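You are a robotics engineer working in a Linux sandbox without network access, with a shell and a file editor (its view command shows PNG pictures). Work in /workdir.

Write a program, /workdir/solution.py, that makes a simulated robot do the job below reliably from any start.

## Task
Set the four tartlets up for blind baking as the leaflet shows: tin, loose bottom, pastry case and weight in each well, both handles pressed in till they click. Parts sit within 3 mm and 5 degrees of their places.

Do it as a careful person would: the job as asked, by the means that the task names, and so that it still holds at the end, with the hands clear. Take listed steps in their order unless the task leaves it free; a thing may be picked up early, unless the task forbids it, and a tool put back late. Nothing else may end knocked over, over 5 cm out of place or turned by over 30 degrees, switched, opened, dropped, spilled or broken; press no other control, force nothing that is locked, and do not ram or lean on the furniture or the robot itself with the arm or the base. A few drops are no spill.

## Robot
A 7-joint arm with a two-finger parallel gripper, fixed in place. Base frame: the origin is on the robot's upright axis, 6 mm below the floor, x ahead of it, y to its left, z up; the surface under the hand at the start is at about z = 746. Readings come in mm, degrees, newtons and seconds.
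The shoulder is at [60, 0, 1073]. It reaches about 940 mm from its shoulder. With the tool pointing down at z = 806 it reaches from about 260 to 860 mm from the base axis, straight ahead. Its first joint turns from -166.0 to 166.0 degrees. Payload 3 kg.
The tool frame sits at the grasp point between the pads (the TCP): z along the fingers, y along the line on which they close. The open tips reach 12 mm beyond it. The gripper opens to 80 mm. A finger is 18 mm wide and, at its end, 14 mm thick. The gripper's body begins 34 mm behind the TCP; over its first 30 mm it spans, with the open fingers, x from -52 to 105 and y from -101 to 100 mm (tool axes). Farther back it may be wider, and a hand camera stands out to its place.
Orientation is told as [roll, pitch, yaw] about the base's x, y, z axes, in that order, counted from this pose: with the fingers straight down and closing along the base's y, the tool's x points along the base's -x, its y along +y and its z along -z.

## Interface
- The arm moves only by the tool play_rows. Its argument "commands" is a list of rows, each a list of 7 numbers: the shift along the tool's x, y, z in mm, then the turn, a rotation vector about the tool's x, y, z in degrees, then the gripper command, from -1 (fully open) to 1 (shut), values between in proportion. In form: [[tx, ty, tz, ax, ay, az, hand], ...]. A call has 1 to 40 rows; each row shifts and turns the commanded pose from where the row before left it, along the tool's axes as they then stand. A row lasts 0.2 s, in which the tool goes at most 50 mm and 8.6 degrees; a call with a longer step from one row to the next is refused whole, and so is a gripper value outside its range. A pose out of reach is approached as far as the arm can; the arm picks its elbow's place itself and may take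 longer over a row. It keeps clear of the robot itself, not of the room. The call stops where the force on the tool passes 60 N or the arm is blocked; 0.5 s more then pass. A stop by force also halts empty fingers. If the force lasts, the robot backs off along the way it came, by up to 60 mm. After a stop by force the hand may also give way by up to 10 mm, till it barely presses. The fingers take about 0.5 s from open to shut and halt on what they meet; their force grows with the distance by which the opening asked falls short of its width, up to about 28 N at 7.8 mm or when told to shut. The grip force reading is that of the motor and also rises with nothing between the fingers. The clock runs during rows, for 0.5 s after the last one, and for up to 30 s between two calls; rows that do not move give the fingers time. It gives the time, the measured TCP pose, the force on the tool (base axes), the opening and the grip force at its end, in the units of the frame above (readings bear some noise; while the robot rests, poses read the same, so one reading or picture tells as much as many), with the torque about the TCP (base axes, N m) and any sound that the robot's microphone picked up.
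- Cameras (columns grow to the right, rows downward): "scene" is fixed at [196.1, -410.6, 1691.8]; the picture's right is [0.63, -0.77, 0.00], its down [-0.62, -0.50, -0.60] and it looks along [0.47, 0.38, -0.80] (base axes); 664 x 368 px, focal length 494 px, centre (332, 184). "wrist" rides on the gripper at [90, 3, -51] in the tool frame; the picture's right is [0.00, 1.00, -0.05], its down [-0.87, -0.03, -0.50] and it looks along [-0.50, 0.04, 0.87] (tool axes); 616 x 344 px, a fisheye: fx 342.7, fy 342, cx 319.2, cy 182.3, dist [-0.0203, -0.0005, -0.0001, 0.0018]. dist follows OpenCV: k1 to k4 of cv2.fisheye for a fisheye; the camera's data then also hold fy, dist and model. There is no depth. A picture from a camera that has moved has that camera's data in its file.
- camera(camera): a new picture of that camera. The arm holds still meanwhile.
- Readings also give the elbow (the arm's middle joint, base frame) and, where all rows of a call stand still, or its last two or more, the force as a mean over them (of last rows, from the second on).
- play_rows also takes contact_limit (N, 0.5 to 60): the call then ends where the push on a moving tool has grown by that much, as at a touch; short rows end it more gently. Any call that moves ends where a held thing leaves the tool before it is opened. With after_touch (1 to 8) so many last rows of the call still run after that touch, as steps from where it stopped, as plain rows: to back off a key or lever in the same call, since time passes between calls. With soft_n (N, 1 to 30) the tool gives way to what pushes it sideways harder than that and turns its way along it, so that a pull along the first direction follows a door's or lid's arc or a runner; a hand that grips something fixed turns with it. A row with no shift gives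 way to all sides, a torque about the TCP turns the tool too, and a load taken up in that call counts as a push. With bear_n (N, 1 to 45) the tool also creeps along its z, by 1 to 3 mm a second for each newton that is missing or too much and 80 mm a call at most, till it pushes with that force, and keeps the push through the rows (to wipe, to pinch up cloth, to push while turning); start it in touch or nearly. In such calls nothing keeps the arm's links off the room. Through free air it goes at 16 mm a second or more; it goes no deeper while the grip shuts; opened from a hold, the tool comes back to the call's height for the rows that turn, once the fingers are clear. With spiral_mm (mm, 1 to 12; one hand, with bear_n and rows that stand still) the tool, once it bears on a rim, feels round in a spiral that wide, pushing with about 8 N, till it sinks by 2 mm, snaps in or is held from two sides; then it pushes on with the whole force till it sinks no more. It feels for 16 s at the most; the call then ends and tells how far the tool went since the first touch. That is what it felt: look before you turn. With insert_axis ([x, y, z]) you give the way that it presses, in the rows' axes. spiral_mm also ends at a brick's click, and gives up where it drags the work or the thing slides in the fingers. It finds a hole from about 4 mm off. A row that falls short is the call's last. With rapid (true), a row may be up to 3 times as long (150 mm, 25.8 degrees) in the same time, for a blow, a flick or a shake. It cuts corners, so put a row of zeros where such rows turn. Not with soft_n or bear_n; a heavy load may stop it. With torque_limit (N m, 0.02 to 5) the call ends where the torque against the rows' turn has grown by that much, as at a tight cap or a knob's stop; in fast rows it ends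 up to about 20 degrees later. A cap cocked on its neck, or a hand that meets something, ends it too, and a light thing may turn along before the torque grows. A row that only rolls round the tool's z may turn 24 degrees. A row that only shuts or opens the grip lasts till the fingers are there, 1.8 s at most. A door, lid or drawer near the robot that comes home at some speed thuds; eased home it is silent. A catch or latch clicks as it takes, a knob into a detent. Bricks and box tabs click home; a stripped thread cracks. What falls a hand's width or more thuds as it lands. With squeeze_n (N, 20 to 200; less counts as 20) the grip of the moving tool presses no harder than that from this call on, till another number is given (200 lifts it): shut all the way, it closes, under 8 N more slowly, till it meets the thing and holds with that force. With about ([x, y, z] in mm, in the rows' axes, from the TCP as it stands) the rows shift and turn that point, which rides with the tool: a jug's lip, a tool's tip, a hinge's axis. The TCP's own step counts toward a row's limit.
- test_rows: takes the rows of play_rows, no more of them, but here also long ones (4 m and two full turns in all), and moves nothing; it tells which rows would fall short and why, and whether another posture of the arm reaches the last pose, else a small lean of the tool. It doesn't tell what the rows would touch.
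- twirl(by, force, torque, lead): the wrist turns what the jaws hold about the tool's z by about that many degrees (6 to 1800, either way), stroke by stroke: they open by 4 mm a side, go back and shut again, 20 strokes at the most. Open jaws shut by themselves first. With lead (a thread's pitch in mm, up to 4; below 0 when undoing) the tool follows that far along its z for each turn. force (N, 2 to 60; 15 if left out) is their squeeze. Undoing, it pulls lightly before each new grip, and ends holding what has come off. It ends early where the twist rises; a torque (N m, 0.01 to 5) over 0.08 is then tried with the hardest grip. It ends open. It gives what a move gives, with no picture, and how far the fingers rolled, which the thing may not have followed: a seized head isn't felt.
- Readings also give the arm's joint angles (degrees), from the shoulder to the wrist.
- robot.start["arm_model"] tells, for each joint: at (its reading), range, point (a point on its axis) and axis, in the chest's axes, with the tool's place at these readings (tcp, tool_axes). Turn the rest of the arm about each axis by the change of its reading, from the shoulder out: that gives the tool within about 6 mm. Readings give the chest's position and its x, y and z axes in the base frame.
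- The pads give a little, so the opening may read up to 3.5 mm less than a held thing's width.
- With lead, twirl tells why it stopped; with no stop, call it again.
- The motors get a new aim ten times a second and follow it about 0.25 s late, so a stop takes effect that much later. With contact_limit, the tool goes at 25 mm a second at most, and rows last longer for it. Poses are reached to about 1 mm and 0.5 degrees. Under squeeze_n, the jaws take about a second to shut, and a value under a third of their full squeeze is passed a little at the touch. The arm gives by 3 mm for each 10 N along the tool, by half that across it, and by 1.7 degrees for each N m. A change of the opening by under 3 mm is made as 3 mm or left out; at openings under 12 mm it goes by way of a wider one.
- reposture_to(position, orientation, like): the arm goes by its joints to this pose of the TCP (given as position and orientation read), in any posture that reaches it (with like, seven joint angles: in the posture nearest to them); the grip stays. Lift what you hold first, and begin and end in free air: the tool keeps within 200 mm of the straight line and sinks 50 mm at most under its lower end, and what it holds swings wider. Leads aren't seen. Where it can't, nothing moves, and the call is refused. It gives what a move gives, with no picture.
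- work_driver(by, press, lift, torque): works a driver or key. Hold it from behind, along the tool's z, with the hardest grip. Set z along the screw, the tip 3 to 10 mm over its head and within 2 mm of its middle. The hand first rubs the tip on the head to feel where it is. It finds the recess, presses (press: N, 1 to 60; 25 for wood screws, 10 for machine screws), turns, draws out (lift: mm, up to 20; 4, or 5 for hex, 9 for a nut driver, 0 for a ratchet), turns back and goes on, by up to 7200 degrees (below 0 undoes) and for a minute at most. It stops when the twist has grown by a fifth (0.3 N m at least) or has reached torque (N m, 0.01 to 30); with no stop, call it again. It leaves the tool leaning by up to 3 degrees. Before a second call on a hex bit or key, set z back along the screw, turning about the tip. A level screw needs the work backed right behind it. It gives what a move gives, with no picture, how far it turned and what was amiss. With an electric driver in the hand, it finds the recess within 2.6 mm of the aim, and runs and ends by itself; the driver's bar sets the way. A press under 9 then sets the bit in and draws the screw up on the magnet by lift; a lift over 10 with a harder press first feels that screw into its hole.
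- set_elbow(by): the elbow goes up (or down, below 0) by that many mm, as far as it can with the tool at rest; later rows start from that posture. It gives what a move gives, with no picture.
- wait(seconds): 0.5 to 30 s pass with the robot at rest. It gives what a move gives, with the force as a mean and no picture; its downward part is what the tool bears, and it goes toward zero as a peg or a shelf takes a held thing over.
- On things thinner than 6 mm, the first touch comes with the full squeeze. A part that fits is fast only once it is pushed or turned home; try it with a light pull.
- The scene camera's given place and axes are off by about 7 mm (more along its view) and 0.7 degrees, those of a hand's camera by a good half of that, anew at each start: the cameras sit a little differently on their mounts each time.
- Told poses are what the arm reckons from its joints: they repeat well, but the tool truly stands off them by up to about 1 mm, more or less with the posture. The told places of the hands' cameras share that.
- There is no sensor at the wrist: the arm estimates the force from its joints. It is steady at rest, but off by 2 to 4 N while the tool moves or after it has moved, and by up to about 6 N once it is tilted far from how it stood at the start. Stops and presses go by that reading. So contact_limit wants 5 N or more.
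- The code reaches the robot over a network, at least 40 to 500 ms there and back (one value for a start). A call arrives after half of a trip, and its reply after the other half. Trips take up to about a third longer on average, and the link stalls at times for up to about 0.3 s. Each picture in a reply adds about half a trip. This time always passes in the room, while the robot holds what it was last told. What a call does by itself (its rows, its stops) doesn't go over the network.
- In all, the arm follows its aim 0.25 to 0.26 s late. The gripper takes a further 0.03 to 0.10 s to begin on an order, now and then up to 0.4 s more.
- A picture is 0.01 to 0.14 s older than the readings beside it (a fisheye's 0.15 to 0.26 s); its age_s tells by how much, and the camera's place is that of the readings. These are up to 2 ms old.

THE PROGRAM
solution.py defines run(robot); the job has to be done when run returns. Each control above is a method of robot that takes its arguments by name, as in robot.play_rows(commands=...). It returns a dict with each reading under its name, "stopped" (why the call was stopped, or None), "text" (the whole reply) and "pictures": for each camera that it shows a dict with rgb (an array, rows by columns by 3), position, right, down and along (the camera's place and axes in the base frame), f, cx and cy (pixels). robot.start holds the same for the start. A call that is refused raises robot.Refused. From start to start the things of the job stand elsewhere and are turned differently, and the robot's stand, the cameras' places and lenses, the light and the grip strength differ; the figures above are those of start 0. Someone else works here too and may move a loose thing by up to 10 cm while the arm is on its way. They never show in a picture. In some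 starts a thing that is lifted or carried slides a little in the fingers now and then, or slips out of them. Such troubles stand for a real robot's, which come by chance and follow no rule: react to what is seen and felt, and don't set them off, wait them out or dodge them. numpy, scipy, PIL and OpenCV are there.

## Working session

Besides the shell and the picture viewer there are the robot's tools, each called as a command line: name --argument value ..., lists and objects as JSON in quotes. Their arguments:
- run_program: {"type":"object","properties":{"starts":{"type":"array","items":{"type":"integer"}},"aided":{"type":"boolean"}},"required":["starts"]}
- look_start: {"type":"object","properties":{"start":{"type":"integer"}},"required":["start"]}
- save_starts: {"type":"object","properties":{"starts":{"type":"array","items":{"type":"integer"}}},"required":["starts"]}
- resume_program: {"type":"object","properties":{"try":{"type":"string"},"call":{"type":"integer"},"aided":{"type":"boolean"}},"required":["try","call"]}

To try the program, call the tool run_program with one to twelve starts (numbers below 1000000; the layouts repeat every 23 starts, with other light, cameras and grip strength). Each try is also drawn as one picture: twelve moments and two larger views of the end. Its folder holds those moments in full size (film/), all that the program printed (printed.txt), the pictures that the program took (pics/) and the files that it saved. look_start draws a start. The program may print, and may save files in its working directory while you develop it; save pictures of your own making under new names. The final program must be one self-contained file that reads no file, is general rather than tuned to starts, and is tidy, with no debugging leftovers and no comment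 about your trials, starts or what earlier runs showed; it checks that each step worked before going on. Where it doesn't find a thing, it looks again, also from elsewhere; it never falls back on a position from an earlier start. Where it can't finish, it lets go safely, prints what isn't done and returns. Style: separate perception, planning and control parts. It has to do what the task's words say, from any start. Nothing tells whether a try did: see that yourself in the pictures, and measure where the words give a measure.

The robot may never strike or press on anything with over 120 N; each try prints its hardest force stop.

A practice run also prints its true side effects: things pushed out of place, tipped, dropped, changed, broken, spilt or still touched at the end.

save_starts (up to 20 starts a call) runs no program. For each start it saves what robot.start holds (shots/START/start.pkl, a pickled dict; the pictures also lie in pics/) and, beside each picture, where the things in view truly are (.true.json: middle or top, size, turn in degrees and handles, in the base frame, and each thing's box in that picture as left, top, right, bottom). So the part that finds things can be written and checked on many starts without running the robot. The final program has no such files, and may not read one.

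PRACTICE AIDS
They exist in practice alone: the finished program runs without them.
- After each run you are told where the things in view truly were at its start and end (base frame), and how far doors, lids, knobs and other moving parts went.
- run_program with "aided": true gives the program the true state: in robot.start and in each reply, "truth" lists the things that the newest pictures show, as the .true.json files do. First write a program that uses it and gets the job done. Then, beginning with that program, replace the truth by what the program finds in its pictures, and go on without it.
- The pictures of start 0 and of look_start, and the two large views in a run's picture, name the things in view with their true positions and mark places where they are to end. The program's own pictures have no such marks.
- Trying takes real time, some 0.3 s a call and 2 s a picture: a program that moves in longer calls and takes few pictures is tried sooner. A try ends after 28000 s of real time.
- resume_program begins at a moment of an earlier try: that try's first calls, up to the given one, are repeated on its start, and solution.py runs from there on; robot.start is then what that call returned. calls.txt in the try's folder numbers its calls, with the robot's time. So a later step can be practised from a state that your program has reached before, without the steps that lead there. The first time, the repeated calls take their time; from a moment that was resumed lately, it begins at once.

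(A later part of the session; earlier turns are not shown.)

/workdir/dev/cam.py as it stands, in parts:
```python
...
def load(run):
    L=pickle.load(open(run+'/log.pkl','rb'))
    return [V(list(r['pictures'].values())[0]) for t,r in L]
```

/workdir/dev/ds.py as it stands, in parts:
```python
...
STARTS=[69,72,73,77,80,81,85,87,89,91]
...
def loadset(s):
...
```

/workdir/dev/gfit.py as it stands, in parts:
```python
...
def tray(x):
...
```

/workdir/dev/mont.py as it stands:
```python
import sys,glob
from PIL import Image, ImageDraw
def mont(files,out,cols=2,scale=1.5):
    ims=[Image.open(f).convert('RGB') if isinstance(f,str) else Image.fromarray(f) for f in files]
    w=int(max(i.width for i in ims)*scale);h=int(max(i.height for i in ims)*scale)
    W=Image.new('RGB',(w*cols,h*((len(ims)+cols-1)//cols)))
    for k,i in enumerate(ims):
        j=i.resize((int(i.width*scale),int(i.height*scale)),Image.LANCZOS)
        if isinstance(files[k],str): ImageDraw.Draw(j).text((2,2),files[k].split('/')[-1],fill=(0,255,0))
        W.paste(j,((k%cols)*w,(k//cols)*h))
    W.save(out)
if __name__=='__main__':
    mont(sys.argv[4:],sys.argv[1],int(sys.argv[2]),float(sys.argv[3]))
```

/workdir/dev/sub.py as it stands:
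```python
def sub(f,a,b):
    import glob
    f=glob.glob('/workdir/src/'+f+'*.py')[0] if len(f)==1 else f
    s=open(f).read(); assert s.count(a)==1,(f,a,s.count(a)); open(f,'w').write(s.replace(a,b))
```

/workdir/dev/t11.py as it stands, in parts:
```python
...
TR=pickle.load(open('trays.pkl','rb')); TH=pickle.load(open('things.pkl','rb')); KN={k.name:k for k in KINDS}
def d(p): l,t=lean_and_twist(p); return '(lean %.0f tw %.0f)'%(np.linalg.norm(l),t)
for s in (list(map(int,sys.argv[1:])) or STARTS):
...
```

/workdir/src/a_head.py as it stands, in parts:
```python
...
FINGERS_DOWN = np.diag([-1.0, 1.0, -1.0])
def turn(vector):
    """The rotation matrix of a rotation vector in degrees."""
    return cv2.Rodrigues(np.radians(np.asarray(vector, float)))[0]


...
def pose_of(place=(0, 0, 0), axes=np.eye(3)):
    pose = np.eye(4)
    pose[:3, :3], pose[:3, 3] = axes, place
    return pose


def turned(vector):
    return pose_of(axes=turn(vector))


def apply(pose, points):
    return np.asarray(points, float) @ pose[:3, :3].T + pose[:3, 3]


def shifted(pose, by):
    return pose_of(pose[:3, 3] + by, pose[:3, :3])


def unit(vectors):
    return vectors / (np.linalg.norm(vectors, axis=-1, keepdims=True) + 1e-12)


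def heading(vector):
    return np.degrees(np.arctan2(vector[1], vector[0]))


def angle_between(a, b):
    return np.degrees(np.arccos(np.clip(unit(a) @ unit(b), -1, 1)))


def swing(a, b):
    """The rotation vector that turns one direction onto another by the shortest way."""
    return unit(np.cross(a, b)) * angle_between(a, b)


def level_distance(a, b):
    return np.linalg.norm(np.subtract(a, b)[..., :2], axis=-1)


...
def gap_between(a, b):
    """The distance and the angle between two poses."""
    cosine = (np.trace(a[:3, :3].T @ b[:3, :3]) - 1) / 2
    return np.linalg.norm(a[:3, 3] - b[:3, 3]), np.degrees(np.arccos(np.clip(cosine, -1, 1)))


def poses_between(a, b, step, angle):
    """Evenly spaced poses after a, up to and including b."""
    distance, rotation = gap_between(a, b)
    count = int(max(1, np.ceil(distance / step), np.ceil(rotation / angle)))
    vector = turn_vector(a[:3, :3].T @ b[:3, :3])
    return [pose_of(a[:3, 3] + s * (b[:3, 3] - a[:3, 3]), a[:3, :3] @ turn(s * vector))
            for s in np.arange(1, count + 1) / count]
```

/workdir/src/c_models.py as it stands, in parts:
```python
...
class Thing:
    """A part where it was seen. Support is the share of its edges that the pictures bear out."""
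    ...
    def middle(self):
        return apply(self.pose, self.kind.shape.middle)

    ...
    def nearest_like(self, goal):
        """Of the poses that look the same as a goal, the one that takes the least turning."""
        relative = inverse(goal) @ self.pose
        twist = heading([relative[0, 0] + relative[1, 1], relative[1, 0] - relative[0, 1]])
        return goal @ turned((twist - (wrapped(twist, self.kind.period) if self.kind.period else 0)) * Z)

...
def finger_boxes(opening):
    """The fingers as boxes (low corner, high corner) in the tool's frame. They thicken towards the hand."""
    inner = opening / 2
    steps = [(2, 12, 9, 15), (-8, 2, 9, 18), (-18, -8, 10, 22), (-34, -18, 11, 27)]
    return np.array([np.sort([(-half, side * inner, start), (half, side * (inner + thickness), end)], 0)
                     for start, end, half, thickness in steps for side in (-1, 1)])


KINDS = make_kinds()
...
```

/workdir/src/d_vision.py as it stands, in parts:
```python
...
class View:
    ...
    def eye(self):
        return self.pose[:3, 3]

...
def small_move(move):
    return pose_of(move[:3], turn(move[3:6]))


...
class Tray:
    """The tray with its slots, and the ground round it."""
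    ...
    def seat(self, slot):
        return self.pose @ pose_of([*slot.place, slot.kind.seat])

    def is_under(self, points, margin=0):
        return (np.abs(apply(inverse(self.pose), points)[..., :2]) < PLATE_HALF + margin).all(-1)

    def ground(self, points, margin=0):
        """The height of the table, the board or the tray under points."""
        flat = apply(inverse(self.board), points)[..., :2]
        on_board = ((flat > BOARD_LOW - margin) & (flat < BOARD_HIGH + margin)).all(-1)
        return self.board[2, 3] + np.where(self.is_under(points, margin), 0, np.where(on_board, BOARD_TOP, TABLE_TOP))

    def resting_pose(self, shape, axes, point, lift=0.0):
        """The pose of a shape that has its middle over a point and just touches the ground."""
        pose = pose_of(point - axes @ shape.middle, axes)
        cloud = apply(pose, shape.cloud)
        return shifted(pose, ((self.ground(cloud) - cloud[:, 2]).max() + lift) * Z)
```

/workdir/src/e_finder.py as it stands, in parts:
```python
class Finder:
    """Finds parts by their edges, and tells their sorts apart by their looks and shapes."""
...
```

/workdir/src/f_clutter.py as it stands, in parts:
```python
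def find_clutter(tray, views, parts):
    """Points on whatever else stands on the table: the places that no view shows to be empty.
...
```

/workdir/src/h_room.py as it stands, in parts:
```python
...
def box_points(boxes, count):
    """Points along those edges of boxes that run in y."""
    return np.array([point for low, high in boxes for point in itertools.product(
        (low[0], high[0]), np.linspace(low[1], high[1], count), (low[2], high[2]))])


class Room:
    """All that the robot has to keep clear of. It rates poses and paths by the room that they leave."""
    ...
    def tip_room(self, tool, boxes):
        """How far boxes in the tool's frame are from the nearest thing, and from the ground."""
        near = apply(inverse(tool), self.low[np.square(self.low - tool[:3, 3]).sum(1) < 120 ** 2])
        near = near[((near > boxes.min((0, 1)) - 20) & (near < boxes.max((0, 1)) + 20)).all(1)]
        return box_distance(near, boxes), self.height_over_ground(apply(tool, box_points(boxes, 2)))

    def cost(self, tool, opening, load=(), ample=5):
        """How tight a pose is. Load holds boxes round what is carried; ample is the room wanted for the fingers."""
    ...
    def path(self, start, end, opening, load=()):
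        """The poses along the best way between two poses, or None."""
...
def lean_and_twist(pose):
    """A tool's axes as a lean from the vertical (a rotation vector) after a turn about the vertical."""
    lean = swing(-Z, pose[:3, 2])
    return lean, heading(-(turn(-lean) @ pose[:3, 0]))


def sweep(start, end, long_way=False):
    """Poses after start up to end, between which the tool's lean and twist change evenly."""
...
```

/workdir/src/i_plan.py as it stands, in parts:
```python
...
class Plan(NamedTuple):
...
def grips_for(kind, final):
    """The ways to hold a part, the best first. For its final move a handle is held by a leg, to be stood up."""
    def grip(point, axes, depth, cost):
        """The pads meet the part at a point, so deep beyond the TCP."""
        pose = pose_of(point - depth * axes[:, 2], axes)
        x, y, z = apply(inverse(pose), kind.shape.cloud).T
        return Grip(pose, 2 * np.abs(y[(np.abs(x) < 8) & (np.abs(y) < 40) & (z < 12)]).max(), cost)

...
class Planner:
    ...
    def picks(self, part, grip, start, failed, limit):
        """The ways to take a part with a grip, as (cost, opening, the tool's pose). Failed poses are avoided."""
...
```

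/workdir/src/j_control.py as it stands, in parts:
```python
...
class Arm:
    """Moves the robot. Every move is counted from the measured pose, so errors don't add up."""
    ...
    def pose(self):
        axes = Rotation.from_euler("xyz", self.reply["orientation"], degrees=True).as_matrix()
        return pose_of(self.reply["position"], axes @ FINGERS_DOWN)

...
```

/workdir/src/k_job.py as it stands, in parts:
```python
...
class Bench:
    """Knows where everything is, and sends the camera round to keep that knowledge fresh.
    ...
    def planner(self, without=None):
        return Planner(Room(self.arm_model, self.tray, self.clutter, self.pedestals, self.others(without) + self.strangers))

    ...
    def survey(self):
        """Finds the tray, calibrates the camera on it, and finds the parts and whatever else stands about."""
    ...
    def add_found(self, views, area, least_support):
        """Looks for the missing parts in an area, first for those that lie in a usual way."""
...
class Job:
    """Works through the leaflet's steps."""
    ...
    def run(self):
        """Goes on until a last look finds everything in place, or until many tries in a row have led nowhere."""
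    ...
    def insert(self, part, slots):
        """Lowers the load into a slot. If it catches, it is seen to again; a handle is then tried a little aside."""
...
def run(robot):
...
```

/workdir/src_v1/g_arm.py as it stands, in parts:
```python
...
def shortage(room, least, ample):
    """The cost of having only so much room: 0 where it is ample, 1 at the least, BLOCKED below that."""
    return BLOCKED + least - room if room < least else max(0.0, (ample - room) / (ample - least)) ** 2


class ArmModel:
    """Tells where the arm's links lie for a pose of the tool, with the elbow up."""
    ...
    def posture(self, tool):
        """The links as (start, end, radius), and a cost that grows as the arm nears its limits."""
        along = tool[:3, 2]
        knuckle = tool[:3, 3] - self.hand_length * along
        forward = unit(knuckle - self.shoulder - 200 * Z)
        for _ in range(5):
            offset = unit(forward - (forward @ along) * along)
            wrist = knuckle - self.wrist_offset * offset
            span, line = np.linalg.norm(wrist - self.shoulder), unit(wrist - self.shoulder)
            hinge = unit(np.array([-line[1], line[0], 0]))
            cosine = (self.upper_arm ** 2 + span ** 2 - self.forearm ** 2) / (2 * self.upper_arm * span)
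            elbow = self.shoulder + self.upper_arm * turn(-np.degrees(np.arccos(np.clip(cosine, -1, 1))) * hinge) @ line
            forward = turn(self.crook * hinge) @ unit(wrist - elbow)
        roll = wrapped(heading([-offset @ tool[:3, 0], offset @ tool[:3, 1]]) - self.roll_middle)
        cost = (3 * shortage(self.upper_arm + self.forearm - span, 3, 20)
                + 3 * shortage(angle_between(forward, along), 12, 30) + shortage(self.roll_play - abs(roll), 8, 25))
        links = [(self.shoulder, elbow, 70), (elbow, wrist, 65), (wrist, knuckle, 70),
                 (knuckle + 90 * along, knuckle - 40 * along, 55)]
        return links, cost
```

```bash
cd /workdir/dev && cat > mkworlds.py <<'E'
from ds import *
TR=pickle.load(open('trays.pkl','rb')); TH=pickle.load(open('things.pkl','rb')); KN={k.name:k for k in KINDS}; W={}
for s in STARTS:
    V,mount,truth,L=loadset(s); pose,forms,m=TR[s]; mount[:]=m; tr=Tray(pose,forms,1)
    parts=[Thing(KN[n],p) for n,p in TH[s][:18]]; C=find_clutter(tr,V['A']+V['B']+V['C'],parts); v=V['A'][0]
    W[s]=dict(tray=(pose,forms),parts=TH[s][:18],clutter=C,start={k:x for k,x in L[0][1].items() if k not in('pictures','truth')},camera=inverse(v.tool)@v.pose)
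pickle.dump(W,open('worlds.pkl','wb'))
E
python3 mkworlds.py
cat > mock.py <<'E'
# mock.py FAULT_RATE starts...: runs the job logic against a kinematic fake with perfect perception
from ds import *
import os,traceback
KN={k.name:k for k in KINDS}; W=pickle.load(open('/workdir/dev/worlds.pkl','rb')); RATE=float(sys.argv[1]); VERB=os.environ.get('V')
class FV:
    def __init__(s,tool): s.tool=tool; s.eye=(tool@R.w['camera'])[:3,3]
    def shows(s,p,h=()): return np.ones(len(p),bool)
class Fake:
    class Refused(Exception): pass
    def __init__(s,w,seed):
        s.w=w; s.tray=Tray(*w['tray'],1); s.parts=[Thing(KN[n],p) for n,p in w['parts']]; s.pose=s.tray.pose@pose_of([-90,0,230],FINGERS_DOWN); s.width=80; s.held=None; s.t=0; s.rng=np.random.default_rng(seed); s.clicked=set(); s.calls=0
        s.peds=[p.pose[:3,3] for p in s.parts if p.kind.family=='bottom']; s.start={**w['start'],**s.reply(None,'')}
    def reply(s,stop,text):
        return dict(position=s.pose[:3,3].copy(),orientation=Rotation.from_matrix(s.pose[:3,:3]@FINGERS_DOWN).as_euler('xyz',degrees=True),grip_width=s.width,grasp_force=10 if s.held else 0,wrist_force=[0,0,0],stopped=stop,text=text,t=s.t)
    def land(s,p):
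        for sl in s.tray.slots:
            if sl.kind is p.kind and level_distance(s.tray.seat(sl)[:3,3],p.middle)<5: p.pose=p.nearest_like(s.tray.seat(sl)); return
        up=p.pose[:3,1]*np.sign(p.pose[2,1]) if p.kind.family=='handle' else p.pose[:3,2]
        p.pose=s.tray.resting_pose(p.kind.shape,turn(swing(up,Z))@p.pose[:3,:3],p.middle,12*any(level_distance(q,p.middle)<9 for q in s.peds))
    def play_rows(s,commands,**o):
        assert 1<=len(commands)<=40; text=''; s.t+=.9; s.calls+=1
        for i,r in enumerate(commands):
            assert np.linalg.norm(r[:3])<=50 and np.linalg.norm(r[3:6])<=8.6 and np.isfinite(r).all(),r
            s.pose=s.pose@small_move(np.array(r)); s.t+=max(.2,np.linalg.norm(r[:3])/25*bool(o)); w=40*(1-r[6])
            tips=apply(s.pose,box_points(finger_boxes(s.width),2)); c=(tips[:,2]-s.tray.ground(tips)).min()
            if s.held: s.held[0].pose=s.pose@s.held[1]; cl=s.held[0].cloud; c=min(c,(cl[:,2]-s.tray.ground(cl)).min()+2.5)
            if c<0 and o: s.pose=shifted(s.pose,-c*Z); return s.reply('stopped in row 1: force','')
            if s.held and w>s.width: s.land(s.held[0]); s.held=None
            if not s.held:
                for p in s.parts:
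                    x,y,z=apply(inverse(s.pose),p.cloud).T; m=(abs(x)<9)&(abs(y)<s.width/2+.1)&(z<12)&(z>-30)
                    if m.any() and 2*abs(y[m]).max()>w and s.width>3: s.held=(p,inverse(s.pose)@p.pose); w=np.ptp(y[m])
                    if p.kind.family=='handle' and s.width<1 and p not in s.clicked and ((abs(x)<9)&(abs(y)<9)&(z<2)).any(): s.clicked.add(p); text='heard: snap'
                    if p.kind.family=='handle' and s.width<1 and o and ((abs(x)<9)&(abs(y)<9)&(z<12)).any(): return s.reply('stopped in row 1: force','')
                s.width=w
            elif s.rng.random()<RATE:
                p=s.held[0]
                if s.rng.random()<.5: print('   !slip',p.kind.name,apply(inverse(s.tray.pose),p.middle).round()); s.land(p); s.held=None; s.width=w; return s.reply(f'stopped in row {i+1}: the held thing left the tool','')
                print('   !slide',p.kind.name); s.held=(p,small_move(s.rng.normal(size=6)*[2,0,1,0,10,0])@s.held[1]); p.pose=s.pose@s.held[1]
        return s.reply(None,text)
    def camera(s,camera): s.t+=.6
def near(t,d): 
    c=[p for p in R.parts if p.kind is t.kind and np.linalg.norm(p.middle-t.middle)<d]
    return Thing(t.kind,c[0].pose,1) if c else None
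Arm.view=lambda s,r:FV(s.pose)
Finder.refit=lambda s,t,v,o:near(t,12)
Finder.in_hand=lambda s,t,v,q:near(t,15)
def _find(s,v,kinds,area,known=(),any_way=False):
    return [Thing(p.kind,p.pose,1) for p in R.parts if p.kind in kinds and all(level_distance(p.middle,k.middle)>25 for k in known) and (apply(inverse(R.tray.pose),p.middle)[:2]>area[0]).all() and (apply(inverse(R.tray.pose),p.middle)[:2]<area[1]).all()]
Finder.find=_find
Bench.track_tray=lambda s,v:True
def _survey(b):
    b.tray=Tray(*R.w['tray'],1); b.clutter=R.w['clutter']; b.finder=Finder.__new__(Finder); b.finder.tray=b.tray; b.add_found([1],b.WHOLE_AREA,.5)
    if RATE:
        p=[p for p in R.parts if p.kind.family!='bottom'][R.rng.integers(14)]
        for _ in range(200):
            q=Thing(p.kind,shifted(p.pose,R.rng.uniform(-70,70,3)*[1,1,0]))
            if all(level_distance(q.middle,o.middle)>70 for o in R.parts if o is not p) and np.ptp(R.tray.ground(q.cloud))==0 and not R.tray.is_under(q.middle): p.pose=q.pose; R.land(p); print('   !moved',p.kind.name); break
Bench.survey=_survey
def _init(s,robot): s.robot,s.reply,s.mount,s.opening,s.clicks,s.told_camera=robot,robot.start,np.eye(4),80,0,robot.w['camera']
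Arm.__init__=_init
def d(p): l,t=lean_and_twist(inverse(R.tray.pose)@p); return '(lean %.0f tw %.0f)'%(np.linalg.norm(l),t)
_plan=Job.plan
def plan(s,p,sl):
    t=time.time()
    try: r=_plan(s,p,sl)
    except Setback: print('  NOPLAN',p.kind.name,apply(inverse(R.tray.pose),p.middle).round(),'%.1fs'%(time.time()-t)); raise
    if VERB or r[0].cost>14 or (not r[1] and p.kind.family!='handle') or time.time()-t>6: print('  ',p.kind.name,apply(inverse(R.tray.pose),p.middle).round(),'direct' if r[1] else 'PARK','%.1f'%r[0].cost,d(r[0].pick),'spare %.0f'%(r[0].opening-r[0].grip.width),'%.1fs'%(time.time()-t))
    return r
Job.plan=plan
if __name__=='__main__':
  for s in (list(map(int,sys.argv[2:])) or W):
    R=Fake(W[s],s+int(os.environ.get('SEED',0))); t=time.time(); print('==',s)
    try: run(R)
    except Exception: traceback.print_exc()
    print('   sim %.0f calls %d cpu %.0f'%(R.t,R.calls,time.time()-t),flush=True)
E
export OMP_NUM_THREADS=1 OPENBLAS_NUM_THREADS=1; (timeout 560 python3 mock.py 0 69 72 73 77 80 > /tmp/m1.txt 2>&1 &  timeout 560 python3 mock.py 0 81 85 87 89 91 > /tmp/m2.txt 2>&1; wait); cat /tmp/m1.txt /tmp/m2.txt | cut -c1-160 | head -120
```

```text
== 69
   square bottom [-108.  176.    6.] PARK 4.2 (lean 0 tw 27) spare 15 2.0s
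   handle [-137. -141.    2.] PARK 18.7 (lean 3 tw -33) spare 15 1.3s
Trying again: there is no clear way.
   handle [-170.  163.    2.] PARK 16.4 (lean 0 tw 128) spare 15 1.2s
   handle [-137.   -0.    2.] direct 19.1 (lean 25 tw -0) spare 15 0.1s
Trying again: there is no clear way.
   handle [-137.   -0.    2.] direct 27.2 (lean 25 tw -0) spare 15 0.1s
Trying again: there is no clear way.
   handle [-137.   -0.    2.] direct 35.2 (lean 25 tw -0) spare 15 0.1s
Trying again: there is no clear way.
   handle [-137.   -0.    2.] direct 43.2 (lean 25 tw -0) spare 15 0.1s
Trying again: there is no clear way.
   handle [-137.   -0.    2.] direct 51.2 (lean 25 tw -0) spare 15 1.2s
Trying again: there is no clear way.
   handle [-137.   -0.    2.] PARK 15.2 (lean 0 tw 90) spare 15 1.2s
   handle [-137.   -0.    2.] PARK 15.2 (lean 0 tw 90) spare 15 1.2s
   handle [-137.   -0.    2.] PARK 15.1 (lean 0 tw 90) spare 15 1.2s
   handle [-137.   -0.    2.] PARK 15.1 (lean 0 tw 90) spare 15 1.2s
   handle [-137.   -0.    2.] PARK 15.1 (lean 0 tw 90) spare 15 1.3s
   handle [-137.   -0.    2.] PARK 15.2 (lean 0 tw 90) spare 15 1.3s
   handle [-137.   -0.    2.] PARK 15.1 (lean 0 tw 90) spare 15 1.2s
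   handle [-137.   -0.    2.] PARK 15.1 (lean 0 tw 90) spare 15 1.2s
   handle [-137.   -0.    2.] PARK 15.1 (lean 0 tw 90) spare 15 1.2s
Not done: handle not in place.
   sim 768 calls 346 cpu 71
== 72
   square tin [128. 390.  -1.] PARK 20.0 (lean 28 tw -160) spare 15 0.3s
   square case [ 111. -391.    3.] PARK 12.5 (lean 31 tw 111) spare 15 0.6s
   handle [-178.  -71.    1.] PARK 14.3 (lean 0 tw 63) spare 15 1.4s
   handle [-213.  378.   -2.] PARK 17.4 (lean 10 tw -36) spare 15 1.2s
Trying again: there is no clear way.
Trying again: there is no clear way.
   handle [-137.    0.    2.] direct 18.2 (lean 25 tw 0) spare 15 0.1s
Trying again: there is no clear way.
   handle [-137.    0.    2.] direct 20.5 (lean 25 tw 0) spare 15 0.1s
Trying again: there is no clear way.
   handle [-137.    0.    2.] direct 26.2 (lean 25 tw 0) spare 15 0.1s
Trying again: there is no clear way.
   handle [-137.    0.    2.] direct 28.5 (lean 25 tw 0) spare 15 0.1s
Trying again: there is no clear way.
   handle [-137.    0.    2.] direct 34.2 (lean 25 tw 0) spare 15 0.1s
Trying again: there is no clear way.
   handle [-137.    0.    2.] direct 36.5 (lean 25 tw 0) spare 15 0.1s
Trying again: there is no clear way.
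   handle [-137.    0.    2.] direct 42.2 (lean 25 tw 0) spare 15 0.1s
Trying again: there is no clear way.
   handle [-137.    0.    2.] direct 44.5 (lean 25 tw 0) spare 15 0.1s
Trying again: there is no clear way.
   handle [-137.    0.    2.] direct 50.2 (lean 25 tw 0) spare 15 1.3s
Trying again: there is no clear way.
   handle [-137.    0.    2.] direct 52.5 (lean 25 tw 0) spare 15 1.3s
Trying again: there is no clear way.
   handle [-137.    0.    2.] PARK 14.5 (lean 0 tw 90) spare 15 1.2s
Not done: handle not in place.
   sim 617 calls 266 cpu 65
Traceback (most recent call last):
  File "/workdir/dev/mock.py", line 74, in <module>
    try: run(R)
         ~~~^^^
  File "/workdir/src/k_job.py", line 534, in run
    stage()
    ~~~~~^^
  File "/workdir/src/k_job.py", line 255, in run
    self.advance()
    ~~~~~~~~~~~~^^
  File "/workdir/src/k_job.py", line 294, in advance
    self.transfer(part, slots)
    ~~~~~~~~~~~~~^^^^^^^^^^^^^
  File "/workdir/src/k_job.py", line 332, in transfer
    plan, direct = self.approach(part, slots)
                   ~~~~~~~~~~~~~^^^^^^^^^^^^^
  File "/workdir/src/k_job.py", line 349, in approach
    bench.travel(Planner.above(plan.pick, Planner.HOVER))
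    ~~~~~~~~~~~~^^^^^^^^^^^^^^^^^^^^^^^^^^^^^^^^^^^^^^^^^
  File "/workdir/src/k_job.py", line 72, in travel
    if not self.arm.follow(path):
           ~~~~~~~~~~~~~~~^^^^^^
  File "/workdir/src/j_control.py", line 63, in follow
    self.play(poses[:40], **options)
    ~~~~~~~~~^^^^^^^^^^^^^^^^^^^^^^^
  File "/workdir/src/j_control.py", line 53, in play
    self.reply = self.robot.play_rows(commands=rows, **options)
                 ~~~~~~~~~~~~~~~~~~~~^^^^^^^^^^^^^^^^^^^^^^^^^^
  File "/workdir/dev/mock.py", line 23, in play_rows
    assert np.linalg.norm(r[:3])<=50 and np.linalg.norm(r[3:6])<=8.6 and np.isfinite(r).all(),r
           ^^^^^^^^^^^^^^^^^^^^^^^^^^^^^^^^^^^^^^^^^^^^^^^^^^^^^^^^^^^^^^^^^^^^^^^^^^^^^^^^^^
AssertionError: [49.59459783976217, -61.97144959441499, 32.41756975291173, 3.503744462488493, -0.44571336478250656, -4.827556578607633, 0.4778822079395155]
== 73
   square tin [129. 408.  -3.] PARK 9.6 (lean 21 tw -168) spare 12 0.4s
   round tin [ 122. -314.    3.] direct 44.1 (lean 30 tw 150) spare 15 1.2s
   round weight [-213. -171.    5.] PARK 15.6 (lean 22 tw 154) spare 15 7.0s
   round weight [   3. -378.   11.] direct 15.0 (lean 20 tw 120) spare 15 2.0s
   handle [-232.  204.   -8.] PARK 39.2 (lean 33 tw 175) spare 15 1.0s
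   sim 435 calls 188 cpu 44
== 77
   handle [-212.  406.   10.] PARK 25.4 (lean 55 tw -0) spare 15 1.0s
Trying again: there is no clear way.
Trying again: there is no clear way.
   handle [-137.   -0.    2.] direct 17.0 (lean 25 tw -0) spare 15 0.1s
Trying again: there is no clear way.
   handle [-137.   -0.    2.] direct 21.5 (lean 25 tw -0) spare 15 0.1s
Trying again: there is no clear way.
   handle [-137.   -0.    2.] direct 25.0 (lean 25 tw -0) spare 15 0.1s
Trying again: there is no clear way.
   handle [-137.   -0.    2.] direct 29.5 (lean 25 tw -0) spare 15 0.1s
Trying again: there is no clear way.
   handle [-137.   -0.    2.] direct 33.0 (lean 25 tw -0) spare 15 0.1s
Trying again: there is no clear way.
   handle [-137.   -0.    2.] direct 37.5 (lean 25 tw -0) spare 15 0.1s
Trying again: there is no clear way.
   handle [-137.   -0.    2.] direct 41.0 (lean 25 tw -0) spare 15 0.1s
Trying again: there is no clear way.
   handle [-137.   -0.    2.] direct 45.5 (lean 25 tw -0) spare 15 1.3s
Trying again: there is no clear way.
   handle [-137.   -0.    2.] direct 49.0 (lean 25 tw -0) spare 15 1.4s
Trying again: there is no clear way.
   handle [-137.   -0.    2.] direct 53.5 (lean 25 tw -0) spare 15 1.3s
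Trying again: there is no clear way.
   handle [-137.   -0.    2.] PARK 15.9 (lean 0 tw -90) spare 15 1.4s
```

```bash
cd /workdir/dev && cat > /tmp/e.py <<'E'
import sys; sys.path.insert(0,'/workdir/dev')
from sub import sub
sub('h','''            across = sweep(top_start, top_end, long_way)
            if lane:
                bows = np.sin(np.linspace(0, np.pi, len(across) + 1)[1:]) * (lane - middle[0])
                across = [shifted(pose, bow * self.tray.board[:3, 0]) for pose, bow in zip(across, bows)]
            poses = [*poses_between(start, top_start, 25, 8), top_start, *across, top_end,
                     *poses_between(top_end, end, 25, 8)]
            for pose in poses[1:-1]:
                if cost >= best_cost:
                    break
                cost += self.cost(pose, opening, load, 20) if gap_between(start, pose) > (1, 1) else 0
''','''            bow = (lane - middle[0] if lane else 0) * self.tray.board[:3, 0]
            poses = [*poses_between(start, top_start, 25, 8), *sweep(top_start, top_end, bow, long_way),
                     *poses_between(top_end, end, 25, 8)]
            poses = [pose for pose in poses if min(max(gap_between(pose, other)) for other in (start, end)) > 1] + [end]
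            for pose in poses[:-1]:
                if cost >= best_cost:
                    break
                cost += self.cost(pose, opening, load, 20)
''')
sub('h','''def sweep(start, end, long_way=False):
    """Poses after start up to end, between which the tool's lean and twist change evenly."""''','''def sweep(start, end, bow, long_way):
    """Poses along a bowed line after start up to end, between which the tool's lean and twist change evenly."""''')
sub('h','''    count = int(max(gap_between(start, end)[0] / 30, np.linalg.norm([*(end_lean - lean), spin]) / 7.5)) + 1
    return [pose_of(start[:3, 3] + s * (end[:3, 3] - start[:3, 3]),''','''    length = np.hypot(gap_between(start, end)[0], 2.5 * np.linalg.norm(bow))
    count = int(max(length / 30, np.linalg.norm([*(end_lean - lean), spin]) / 7.5)) + 1
    return [pose_of(start[:3, 3] + s * (end[:3, 3] - start[:3, 3]) + np.sin(np.pi * s) * bow,''')
E
python3 /tmp/e.py; cat >> mock.py <<'E'
E
python3 - <<'E'
s=open('mock.py').read()
s=s.replace("if __name__==",'''_route=Room.route
def route(s,a,b,o,l=()):
    r=_route(s,a,b,o,l)
    if r is None:
        print('  NOWAY',apply(inverse(R.tray.pose),a[:3,3]).round(),d(a),apply(inverse(R.tray.pose),b[:3,3]).round(),d(b),'load' if l else '')
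        if VERB: print([(int(s.arm_model.posture(p)[1]),int(s.cost(p,o,l))) for p in [a]+sweep(a,b,0*X,False)])
    return r
Room.route=route
if __name__==''')
open('mock.py','w').write(s)
E
V=1 timeout 300 python3 mock.py 0 69 2>&1 | cut -c1-330 | head -32
```

```text
== 69
   square tin [ -7. 188.   1.] direct 1.8 (lean 0 tw 42) spare 15 0.2s
   square tin [ -25. -189.    3.] direct 1.9 (lean 0 tw -42) spare 15 0.1s
   round tin [ 88. 198.   2.] direct 3.0 (lean 10 tw -15) spare 15 1.1s
   round tin [  69. -304.    3.] direct 3.0 (lean 0 tw -45) spare 15 1.2s
   square bottom [-108.  176.    6.] PARK 4.2 (lean 0 tw 27) spare 15 1.8s
   square bottom [-108.  176.    6.] direct 6.7 (lean 0 tw 69) spare 8 0.8s
   square bottom [-114.  264.    6.] direct 5.0 (lean 0 tw 109) spare 15 0.8s
   round bottom [-15. 264.   5.] direct 3.8 (lean 0 tw 120) spare 15 4.1s
   round bottom [-12. 353.   6.] direct 6.5 (lean 10 tw 90) spare 15 3.7s
   square case [ 49. 253.   3.] direct 4.8 (lean 0 tw 43) spare 15 0.4s
   square case [  87. -393.    3.] direct 5.8 (lean 0 tw 31) spare 15 0.3s
   round case [  47. -198.    3.] direct 3.8 (lean 0 tw -0) spare 15 2.5s
   round case [ 64. 355.   4.] direct 10.1 (lean 20 tw 30) spare 15 1.2s
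   square weight [-228.  -86.   -1.] direct 5.2 (lean 10 tw 18) spare 15 0.3s
   square weight [  -3. -250.   11.] direct 2.8 (lean 0 tw 34) spare 15 0.1s
   round weight [-186.   34.   12.] direct 3.7 (lean 0 tw 1) spare 15 1.6s
   round weight [ -54. -377.   11.] direct 4.6 (lean 0 tw 1) spare 15 1.4s
   handle [-137. -141.    2.] PARK 18.7 (lean 3 tw -33) spare 15 1.3s
   handle [-137.   -0.    2.] direct 11.3 (lean 25 tw -0) spare 15 0.1s
  NOWAY [-90.  38. 106.] (lean 27 tw 40) [-139.  -35.   54.] (lean 25 tw -0) 
[(0, 0), (0, 0), (0, 0), (0, 0), (0, 0), (0, 0), (1, 1), (3007, 3007), (3013, 3013), (2, 2)]
Trying again: there is no clear way.
   handle [-170.  163.    2.] PARK 16.4 (lean 0 tw 128) spare 15 1.1s
   handle [-137. -120.    2.] direct 10.5 (lean 25 tw 60) spare 15 0.1s
   handle [-137.   -0.    2.] direct 19.1 (lean 25 tw -0) spare 15 0.1s
  NOWAY [-77.  -1. 106.] (lean 27 tw -0) [-139.  -35.   54.] (lean 25 tw -0) 
[(0, 0), (0, 0), (0, 0), (0, 0), (0, 0), (2, 2), (3022, 3022), (2, 2)]
Trying again: there is no clear way.
   handle [-137.   -0.    2.] direct 27.2 (lean 25 tw -0) spare 15 0.1s
  NOWAY [-77.  -1. 106.] (lean 27 tw -0) [-139.  -35.   54.] (lean 25 tw -0) 
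[(0, 0), (0, 0), (0, 0), (0, 0), (0, 0), (2, 2), (3022, 3022), (2, 2)]
```

```bash
cd /workdir/dev && cat > t16.py <<'E'
import sys; sys.argv=['x','0']
exec(open('mock.py').read().split("if __name__")[0])
R=Fake(W[69],0); j=Job(R); j.bench.survey(); b=j.bench
print(np.array(R.start['arm_model']['range']).T)
p=[p for p in b.parts if p.kind.name=='square bottom' and abs(apply(inverse(R.tray.pose),p.middle)[1]-176)<5][0]
P=b.planner(p); print(d(p.pose@pose_of(axes=FINGERS_DOWN)))
for g in grips_for(p.kind,True)[:3]:
    print([(round(c,1),o,d(k)) for c,o,k in P.picks(p,g,R.pose,[],1000)])
M=b.arm_model
def q(tool):
    l,c=M.posture(tool); el,wr,kn=l[1][0],l[1][1],l[2][1]; line=unit(wr-M.shoulder); h=unit(np.array([-line[1],line[0],0])); f=turn(M.crook*h)@unit(wr-el); a=tool[:3,2]
    return 'q5 %.0f q6 %.0f c%.1f'%(heading([a@np.cross(h,f),a@h]),angle_between(f,a),c)
def tl(x,y,z,lean,tw): return R.tray.pose@pose_of([x,y,z],turn(tw*Z)@turn(lean*Y)@FINGERS_DOWN)
print(R.tray.pose[:3,3],heading(R.tray.pose[:3,0]))
for tw in range(0,181,30): print(tw,q(tl(-150,0,10,-25,tw)),'|',q(tl(-150,0,55,-25,tw)),'|',q(tl(-150,0,10,0,tw)),'|',q(tl(-240,0,10,0,tw)))
print(q(tl(35,-107,32,65,-90)),q(tl(35,107,32,65,90)),q(tl(-35,-107,32,65,-90)),q(tl(-35,107,32,65,90)))
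E
python3 t16.py
```

```text
[[-164.  -99. -164.    6. -164.  -33. -209.]
 [ 164.   99.  164.  174.  164.  179.  119.]]
(lean 0 tw 72)
[]
[(np.float64(12.7), np.float64(49.0), '(lean 10 tw 72)'), (np.float64(16.2), np.float64(45.5), '(lean 10 tw 72)')]
[]
[708.02  35.1  764.96] -8.812876615837032
0 q5 -167 q6 15 c2.1 | q5 -158 q6 13 c2.6 | q5 -0 q6 19 c1.2 | q5 -0 q6 10 c3005.8
30 q5 169 q6 15 c2.0 | q5 160 q6 14 c2.5 | q5 -0 q6 19 c1.2 | q5 -0 q6 10 c3005.8
60 q5 94 q6 16 c1.7 | q5 81 q6 17 c1.6 | q5 -0 q6 19 c1.2 | q5 -0 q6 10 c3005.8
90 q5 61 q6 28 c0.0 | q5 54 q6 31 c0.0 | q5 -0 q6 19 c1.2 | q5 -0 q6 10 c3005.8
120 q5 39 q6 40 c0.0 | q5 35 q6 43 c0.0 | q5 -0 q6 19 c1.2 | q5 -0 q6 10 c3005.8
150 q5 22 q6 49 c0.0 | q5 20 q6 54 c0.0 | q5 -0 q6 19 c1.2 | q5 -0 q6 10 c3005.8
180 q5 7 q6 55 c0.0 | q5 7 q6 59 c0.0 | q5 -0 q6 19 c1.2 | q5 -0 q6 10 c3005.8
q5 64 q6 79 c0.0 q5 -52 q6 108 c3064.6 q5 65 q6 76 c0.0 q5 -48 q6 99 c0.0
```

```bash
cd /workdir && head -c 600 runs/009_start1/calls.txt; echo; cat dev/base.py | head -30 | cut -c1-220; grep -c "" runs/006_start1/out.txt; cut -c1-210 runs/006_start1/out.txt | head -50
```

```text
1 1.1 s play_rows
2 3.5 s play_rows
3 3.7 s camera
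4 4.9 s play_rows
5 6.8 s play_rows
6 7.0 s camera
7 8.2 s play_rows
8 10.1 s play_rows
9 10.4 s camera
10 11.5 s play_rows
11 13.2 s play_rows
12 13.6 s camera
13 14.6 s play_rows
14 16.6 s play_rows
15 16.9 s camera
16 18.0 s play_rows
17 19.8 s play_rows
18 20.0 s camera
19 21.2 s play_rows
20 23.3 s play_rows
21 23.6 s camera
22 24.7 s play_rows
23 26.6 s play_rows
24 26.8 s camera
25 27.9 s play_rows
26 29.9 s play_rows
27 30.1 s camera
28 31.2 s play_rows
29 33.8 s play_rows
30 34.0 s camera
31 35.9 s play_rows
32 38.4 s play_rows
33 38.
import numpy as np, cv2, time, pickle
from scipy.spatial.transform import Rotation as Rot
R0=np.diag([-1.,1.,-1.])
def rpy2R(o): return Rot.from_euler('xyz',o,degrees=True).as_matrix()@R0
def toolR(yaw=0,pitch=0,roll=0): return rpy2R([roll,pitch,yaw])
class Arm:
    def __init__(s,robot):
        s.r=robot; s.hand=-1; s.last=robot.start; s.sync(); s.log=[]
        s.hand=float(np.clip(1-robot.start['grip_width']/40,-1,1))
    def sync(s):
        s.p=np.array(s.last['position'],float); s.R=rpy2R(s.last['orientation'])
    def rows(s,p,R,step=40,ang=8,hand=None):
        if hand is not None: s.hand=hand
        p=np.array(p,float)
        rv=Rot.from_matrix(s.R.T@R).as_rotvec(degrees=True)
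        n=int(max(1,np.ceil(np.linalg.norm(p-s.p)/step),np.ceil(np.linalg.norm(rv)/ang)))
        out=[];d=(p-s.p)/n;dR=Rot.from_rotvec(rv/n,degrees=True).as_matrix()
        for i in range(n):
            out.append([*map(float,s.R.T@d),*map(float,rv/n),float(s.hand)])
            s.p=s.p+d; s.R=s.R@dR
        return out
    def play(s,rows,**k):
        for i in range(0,len(rows),40):
            s.last=s.r.play_rows(commands=rows[i:i+40],**k)
            if s.last['stopped']:
                print('STOP',s.last['stopped']); s.sync(); break
        return s.last
    def go(s,p,R=None,step=40,hand=None,rest=0,**k):
        R=s.R if R is None else R
        r=s.play(s.rows(p,R,step,hand=hand)+[[0]*6+[float(s.hand)]]*rest,**k)
84
go [ 407  216 1100] err [ 0.5  0.3 -0.3] [0. 0. 0.] t 0.9 F [-1.3, 1.2, -0.5] w 80.1 0.1
go [ 600  300 1100] err [0.1 0.6 0.1] [-0.3 -0.1 -0.1] t 2.9 F [-1.7, 0.5, 0.2] w 80.1 0.1
go [600 340 850] err [-0.3  0.4  0. ] [-0.  -0.1  0.1] t 5.1 F [-3.9, 2.1, 2.0] w 40.0 0.0
go [517.5 341.8 809.8] err [-0.4  0.4  0.3] [ 0.1 -0.2  0. ] t 6.5 F [-1.2, 0.4, 0.4] w 40.0 0.1
go [517.5 341.8 769.8] err [-0.3  0.4 -0.3] [ 0.1 -0.   0. ] t 7.7 F [-3.1, 0.7, 0.5] w 40.0 0.0
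grip 0 -> 15.1 57.3 [-3.3, 0.7, 1.0] t 8.9
go [517.5 341.8 829.8] err [-0.9 -0.1 -0.2] [0.  0.1 0. ] t 10.0 F [-1.4, 1.1, -0.5] w 15.1 56.4
TRUTH bar held [] [33.9, 25.8, 2.8, 122.8, -2.2, 31.4, 68.3] [233.8, 121.0, 1320.9]
go [590.8  57.7 829.8] err [-0.1  0.4  0. ] [-0.   0.1 -0.3] t 12.8 F [-1.3, 0.4, 0.5] w 15.1 56.3
go [590.8  57.7 775.8] err [-0.  -0.4  0.2] [-0.1 -0.   0.1] t 14.0 F [-1.6, 1.0, 0.6] w 15.1 57.1
go [590.8  57.7 770.3] err [-0.4 -0.4  0.2] [0.  0.  0.1] t 14.9 F [-0.9, 0.6, 0.2] w 15.1 57.3
grip 40 -> 40.0 0.1 [-1.2, 0.4, 0.8] t 16.1
go [590.8  57.7 829.8] err [-1.   0.2 -0.4] [-0.   0.1  0. ] t 17.2 F [1.2, 1.9, 0.8] w 40.0 0.1
TRUTH staged [] [2.3, 21.5, 3.6, 130.6, -2.9, 28.1, 4.3] [252.0, 13.1, 1336.9]
[[ 6.25896391e-02 -9.97612506e-01 -2.91860280e-02  5.54615274e+02]
 [-9.04143983e-01 -6.90600257e-02  4.21609263e-01  7.42359207e+01]
 [-4.22618262e-01  0.00000000e+00 -9.06307787e-01  7.71300000e+02]
 [ 0.00000000e+00  0.00000000e+00  0.00000000e+00  1.00000000e+00]]
go [554.6  74.2 831.3] err [-0.1 -0.6  0.1] [ 0.  -0.2 -0. ] t 20.9 F [1.5, 1.7, 0.0] w 24.1 0.0
TRUTH preleg [] [-45.7, 27.3, 47.2, 136.8, 11.7, 26.7, -106.0] [239.2, -96.9, 1327.9]
go [554.6  74.2 779.3] err [-0.8  0.2 -0.4] [ 0.1 -0.1 -0. ] t 22.4 F [-0.3, 2.4, 0.9] w 24.1 0.1
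go [554.6  74.2 771.3] err [-0.6  0.2  0.4] [ 0.  -0.2 -0.1] t 23.5 F [-0.2, 1.8, 0.0] w 24.1 0.0
TEXT ['position: [554.0, 74.4, 771.7]', 'wrist_force: [-0.2, 1.8, 0.0]', 'torque: [-0.12, 0.16, -0.11]']
grip 0 -> 6.2 56.8 [-0.1, 2.0, 0.6] t 24.6
go [554.6  74.2 871.3] err [-1.   0.2  0.1] [ 0.  -0.2 -0.1] t 26.0 F [0.6, 0.0, 1.3] w 6.4 57.4
TRUTH leg held [] [-51.2, 21.3, 53.5, 137.3, 15.3, 31.9, -106.4] [212.0, -83.9, 1350.1]
go [682.5 181.3 904. ] err [-0.5 -0.1  0. ] [-0.1 -0.  -0.3] t 30.2 F [-6.2, 0.0, -0.5] w 6.4 57.0
TRUTH turned [] [22.8, 49.7, 12.6, 78.4, -61.2, 99.2, -41.8] [323.0, 130.0, 1216.1]
go [682.5 181.3 812. ] err [ 0.1 -0.8 -0.3] [-0.1 -0.2 -0.2] t 32.1 F [-6.2, -0.3, 1.5] w 6.4 57.4
TRUTH over [] [23.9, 59.9, 10.8, 73.7, -61.6, 95.3, -37.6] [341.0, 141.0, 1161.0]
go [682.5 182.2 804. ] err [-0.3 -0.1 -0.4] [-0.1 -0.  -0.3] t 34.9 F [-6.5, 0.9, -0.6] w 6.4 57.0
TEXT ['position: [682.2, 182.1, 803.6]', 'wrist_force: [-6.5, 0.9, -0.6]', 'torque: [-0.15, -0.33, 0.58]']
go [682.5 182.2 801. ] err [-0.1  0.   0.8] [-0.1 -0.3 -0.3] t 35.9 F [-6.8, 1.1, 2.5] w 6.4 57.0
TEXT ['position: [682.4, 182.2, 801.8]', 'wrist_force: [-6.8, 1.1, 2.5]', 'torque: [-0.14, -0.41, 0.51]']
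go [682.5 182.2 798. ] err [-0.3  0.6  2.8] [ 0.2 -0.5 -0.2] t 36.8 F [-5.9, 2.7, 4.4] w 6.4 57.2
TEXT ['position: [682.2, 182.8, 800.8]', 'wrist_force: [-5.9, 2.7, 4.4]', 'torque: [0.03, -0.41, 0.6]']
STOP stopped in row 1: the force on the tool changed by as much as was asked; the commanded pose now lies on the row's line, as far along as the tool got
go [682.5 182.2 795. ] err [-0.4  1.1  5.3] [ 0.2 -0.3 -0.1] t 38.1 F [-5.4, 1.6, 1.9] w 6.4 57.0
TEXT ['position: [682.1, 183.3, 800.3]', 'wrist_force: [-5.4, 1.6, 1.9]', 'torque: [0.02, -0.33, 0.56]', "stopped in row 1: the force on the tool changed by as much as was asked; the commanded pose now lies on 
TRUTH in [([718.0, 176.0, 800.0], 94.0, 2, [771.0, 828.0]), ([515.0, -130.0, 755.0], -176.0, 75, [738.0, 772.0])] [24.2, 61.3, 10.6, 72.7, -61.5, 94.8, -37.2] [342.0, 143.1, 1153.9]
grip 24 -> 24.4 0.0 [-5.3, 1.9, 0.0] t 39.9
TRUTH released [([720.0, 175.0, 795.0], 94.0, 6, [763.0, 828.0]), ([515.0, -130.0, 755.0], -176.0, 75, [738.0, 772.0])] [24.2, 61.4, 10.6, 72.6, -61.5, 95.0, -37.4] [341.9, 144.1, 1153.1]
go [679.9 214.9 815.2] err [-0.7 -2.  -1.7] [-0.3  0.3 -0.1] t 41.2 F [-5.0, -0.8, -0.5] w 24.4 0.1
TRUTH back [([717.0, 176.0, 791.0], 94.0, 1, [763.0, 820.0]), ([514.0, -130.0, 755.0], -176.0, 75, [738.0, 772.0])] [26.9, 62.8, 11.0, 67.8, -60.3, 98.5, -38.9] [336.9, 157.8, 1145.2]
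go [679.9 214.9 885.2] err [-0.2 -1.5 -0.4] [-0.3  0.3 -0. ] t 42.8 F [-6.5, -0.4, -0.2] w 24.4 0.0
go [718.  175.8 883. ] err [-0.3 -1.1  0. ] [-0.1  0.5 -0.2] t 46.3 F [-2.8, 0.7, 0.9] w 40.3 0.1
TRUTH above [] [-2.5, 37.6, 20.3, 95.2, -16.0, 50.6, 20.5] [315.3, 18.0, 1276.1]
grip 0 -> 0.0 39.3 [-3.1, 0.9, 1.8] t 47.9
go [718.  175.8 848. ] err [-0.4 -1.6 -0.3] [-0.3  0.4  0.1] t 49.1 F [-2.7, 0.3, 0.9] w 0.0 39.5
STOP stopped in row 1: the force on the tool changed by as much as was asked; the commanded pose now lies on the row's line, as far along as the tool got
```

```bash
cd /workdir/dev && cat > /tmp/e.py <<'E'
import sys; sys.path.insert(0,'/workdir/dev')
from sub import sub
sub('g','''        forward = unit(knuckle - self.shoulder - 200 * Z)
        for _ in range(5):
            offset = unit(forward - (forward @ along) * along)
''','''        forward = outward = unit(knuckle - self.shoulder)
        for _ in range(5):
            # A nearly straight wrist doesn't flip over: it stays in the arm's plane.
            side = forward + max(0.0, 0.6 - angle_between(forward, along) / 60) * outward
            offset = unit(side - (side @ along) * along)
''')
sub('g','''        cost = (3 * shortage(self.upper_arm + self.forearm - span, 3, 20)
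                + 3 * shortage(angle_between(forward, along), 12, 30) + shortage(self.roll_play - abs(roll), 8, 25))''','''        bend = heading([forward @ along, forward @ offset])
        cost = (3 * shortage(self.upper_arm + self.forearm - span, 3, 20) + 8 * shortage(bend, -20, 30)
                + shortage(self.roll_play - abs(roll), 8, 25))''')
E
python3 /tmp/e.py; cat > t17.py <<'E'
import sys; sys.argv=['x','0']
exec(open('mock.py').read().split("if __name__")[0])
import re
src=open('/workdir/src/g_arm.py').read().replace('return links, cost','return roll,bend,elbow,cost'); exec(src)
M=ArmModel(pickle.load(open('/workdir/runs/009_start1/log.pkl','rb'))['start'])
T=np.array([[ 6.25896391e-02,-9.97612506e-01,-2.91860280e-02,554.6],[-9.04143983e-01,-6.90600257e-02,4.21609263e-01,74.2],[-4.22618262e-01,0,-9.06307787e-01,771.3],[0,0,0,1]])
print(M.posture(shifted(T,60*Z)),'real -106 26.7 [239.2, -96.9, 1327.9]')
print(M.posture(pose_of([590.8,57.7,829.8],turn(2*Z)@FINGERS_DOWN)),'real 4 28')
for l in (0,10,20,25,30,40): print(l,M.posture(pose_of([560,0,770],turn(-l*Y)@FINGERS_DOWN)))
E
python3 t17.py; cat >> t16.py <<'E'
g=grips_for(p.kind,True)[0]
for k in range(4):
  pk=p.pose@turned(90*k*Z)@g.pose
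  print(d(pk),[np.round(P.room.tip_room(pk,finger_boxes(o)),1) for o in (41,45.5,49,56)],M.posture(pk)[1])
print([(q.kind.name,apply(inverse(R.tray.pose),q.middle).round()) for q in b.parts if level_distance(q.middle,p.middle)<110])
E
python3 t16.py | tail -5
```

```text
(np.float64(-83.93527513922945), np.float64(36.27847612131685), array([ 239.89,   13.5 , 1345.42]), 0.0) real -106 26.7 [239.2, -96.9, 1327.9]
(np.float64(49.20391173560205), np.float64(28.034922398510147), array([ 251.47,   20.81, 1336.92]), np.float64(0.012356895935606757)) real 4 28
0 (np.float64(45.0), np.float64(17.71523808553866), array([ 276.53,    0.  , 1317.65]), np.float64(0.4829292009439994))
10 (np.float64(45.0), np.float64(1.9528019710734026), array([ 277.12,    0.  , 1317.14]), np.float64(2.5172650152762364))
20 (np.float64(45.0), np.float64(-14.346789406075638), array([ 286.54,    0.  , 1308.41]), np.float64(6.2932407380058315))
25 (np.float64(45.0), np.float64(-22.618699475727453), array([ 294.33,    0.  , 1300.65]), np.float64(8020.94959580582))
30 (np.float64(45.0), np.float64(-30.897274896540946), array([ 303.77,    0.  , 1290.51]), np.float64(8087.178199172327))
40 (np.float64(-135.0), np.float64(19.09430092929964), array([ 280.19,    0.  , 1314.37]), np.float64(0.38058967110615916))
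(lean 0 tw 72) [array([1.9, 8.6]), array([0.3, 8.6]), array([0.3, 8.6]), array([-1.6,  8.6])] 0.0
(lean 0 tw 162) [array([-3.6,  8.6]), array([-4.8,  8.6]), array([-4.8,  8.6]), array([-4.7,  8.6])] 0.0
(lean 0 tw -108) [array([1.9, 8.6]), array([0.3, 8.6]), array([0.3, 8.6]), array([-1.6,  8.6])] 1020.3128964460079
(lean 0 tw -18) [array([-3.6,  8.6]), array([-4.8,  8.6]), array([-4.8,  8.6]), array([-4.7,  8.6])] 0.0
[('square bottom', array([-114.,  264.,    6.])), ('square tin', array([ -7., 188.,   1.])), ('handle', array([-170.,  163.,    2.])), ('square bottom', array([-108.,  176.,    6.]))]
```

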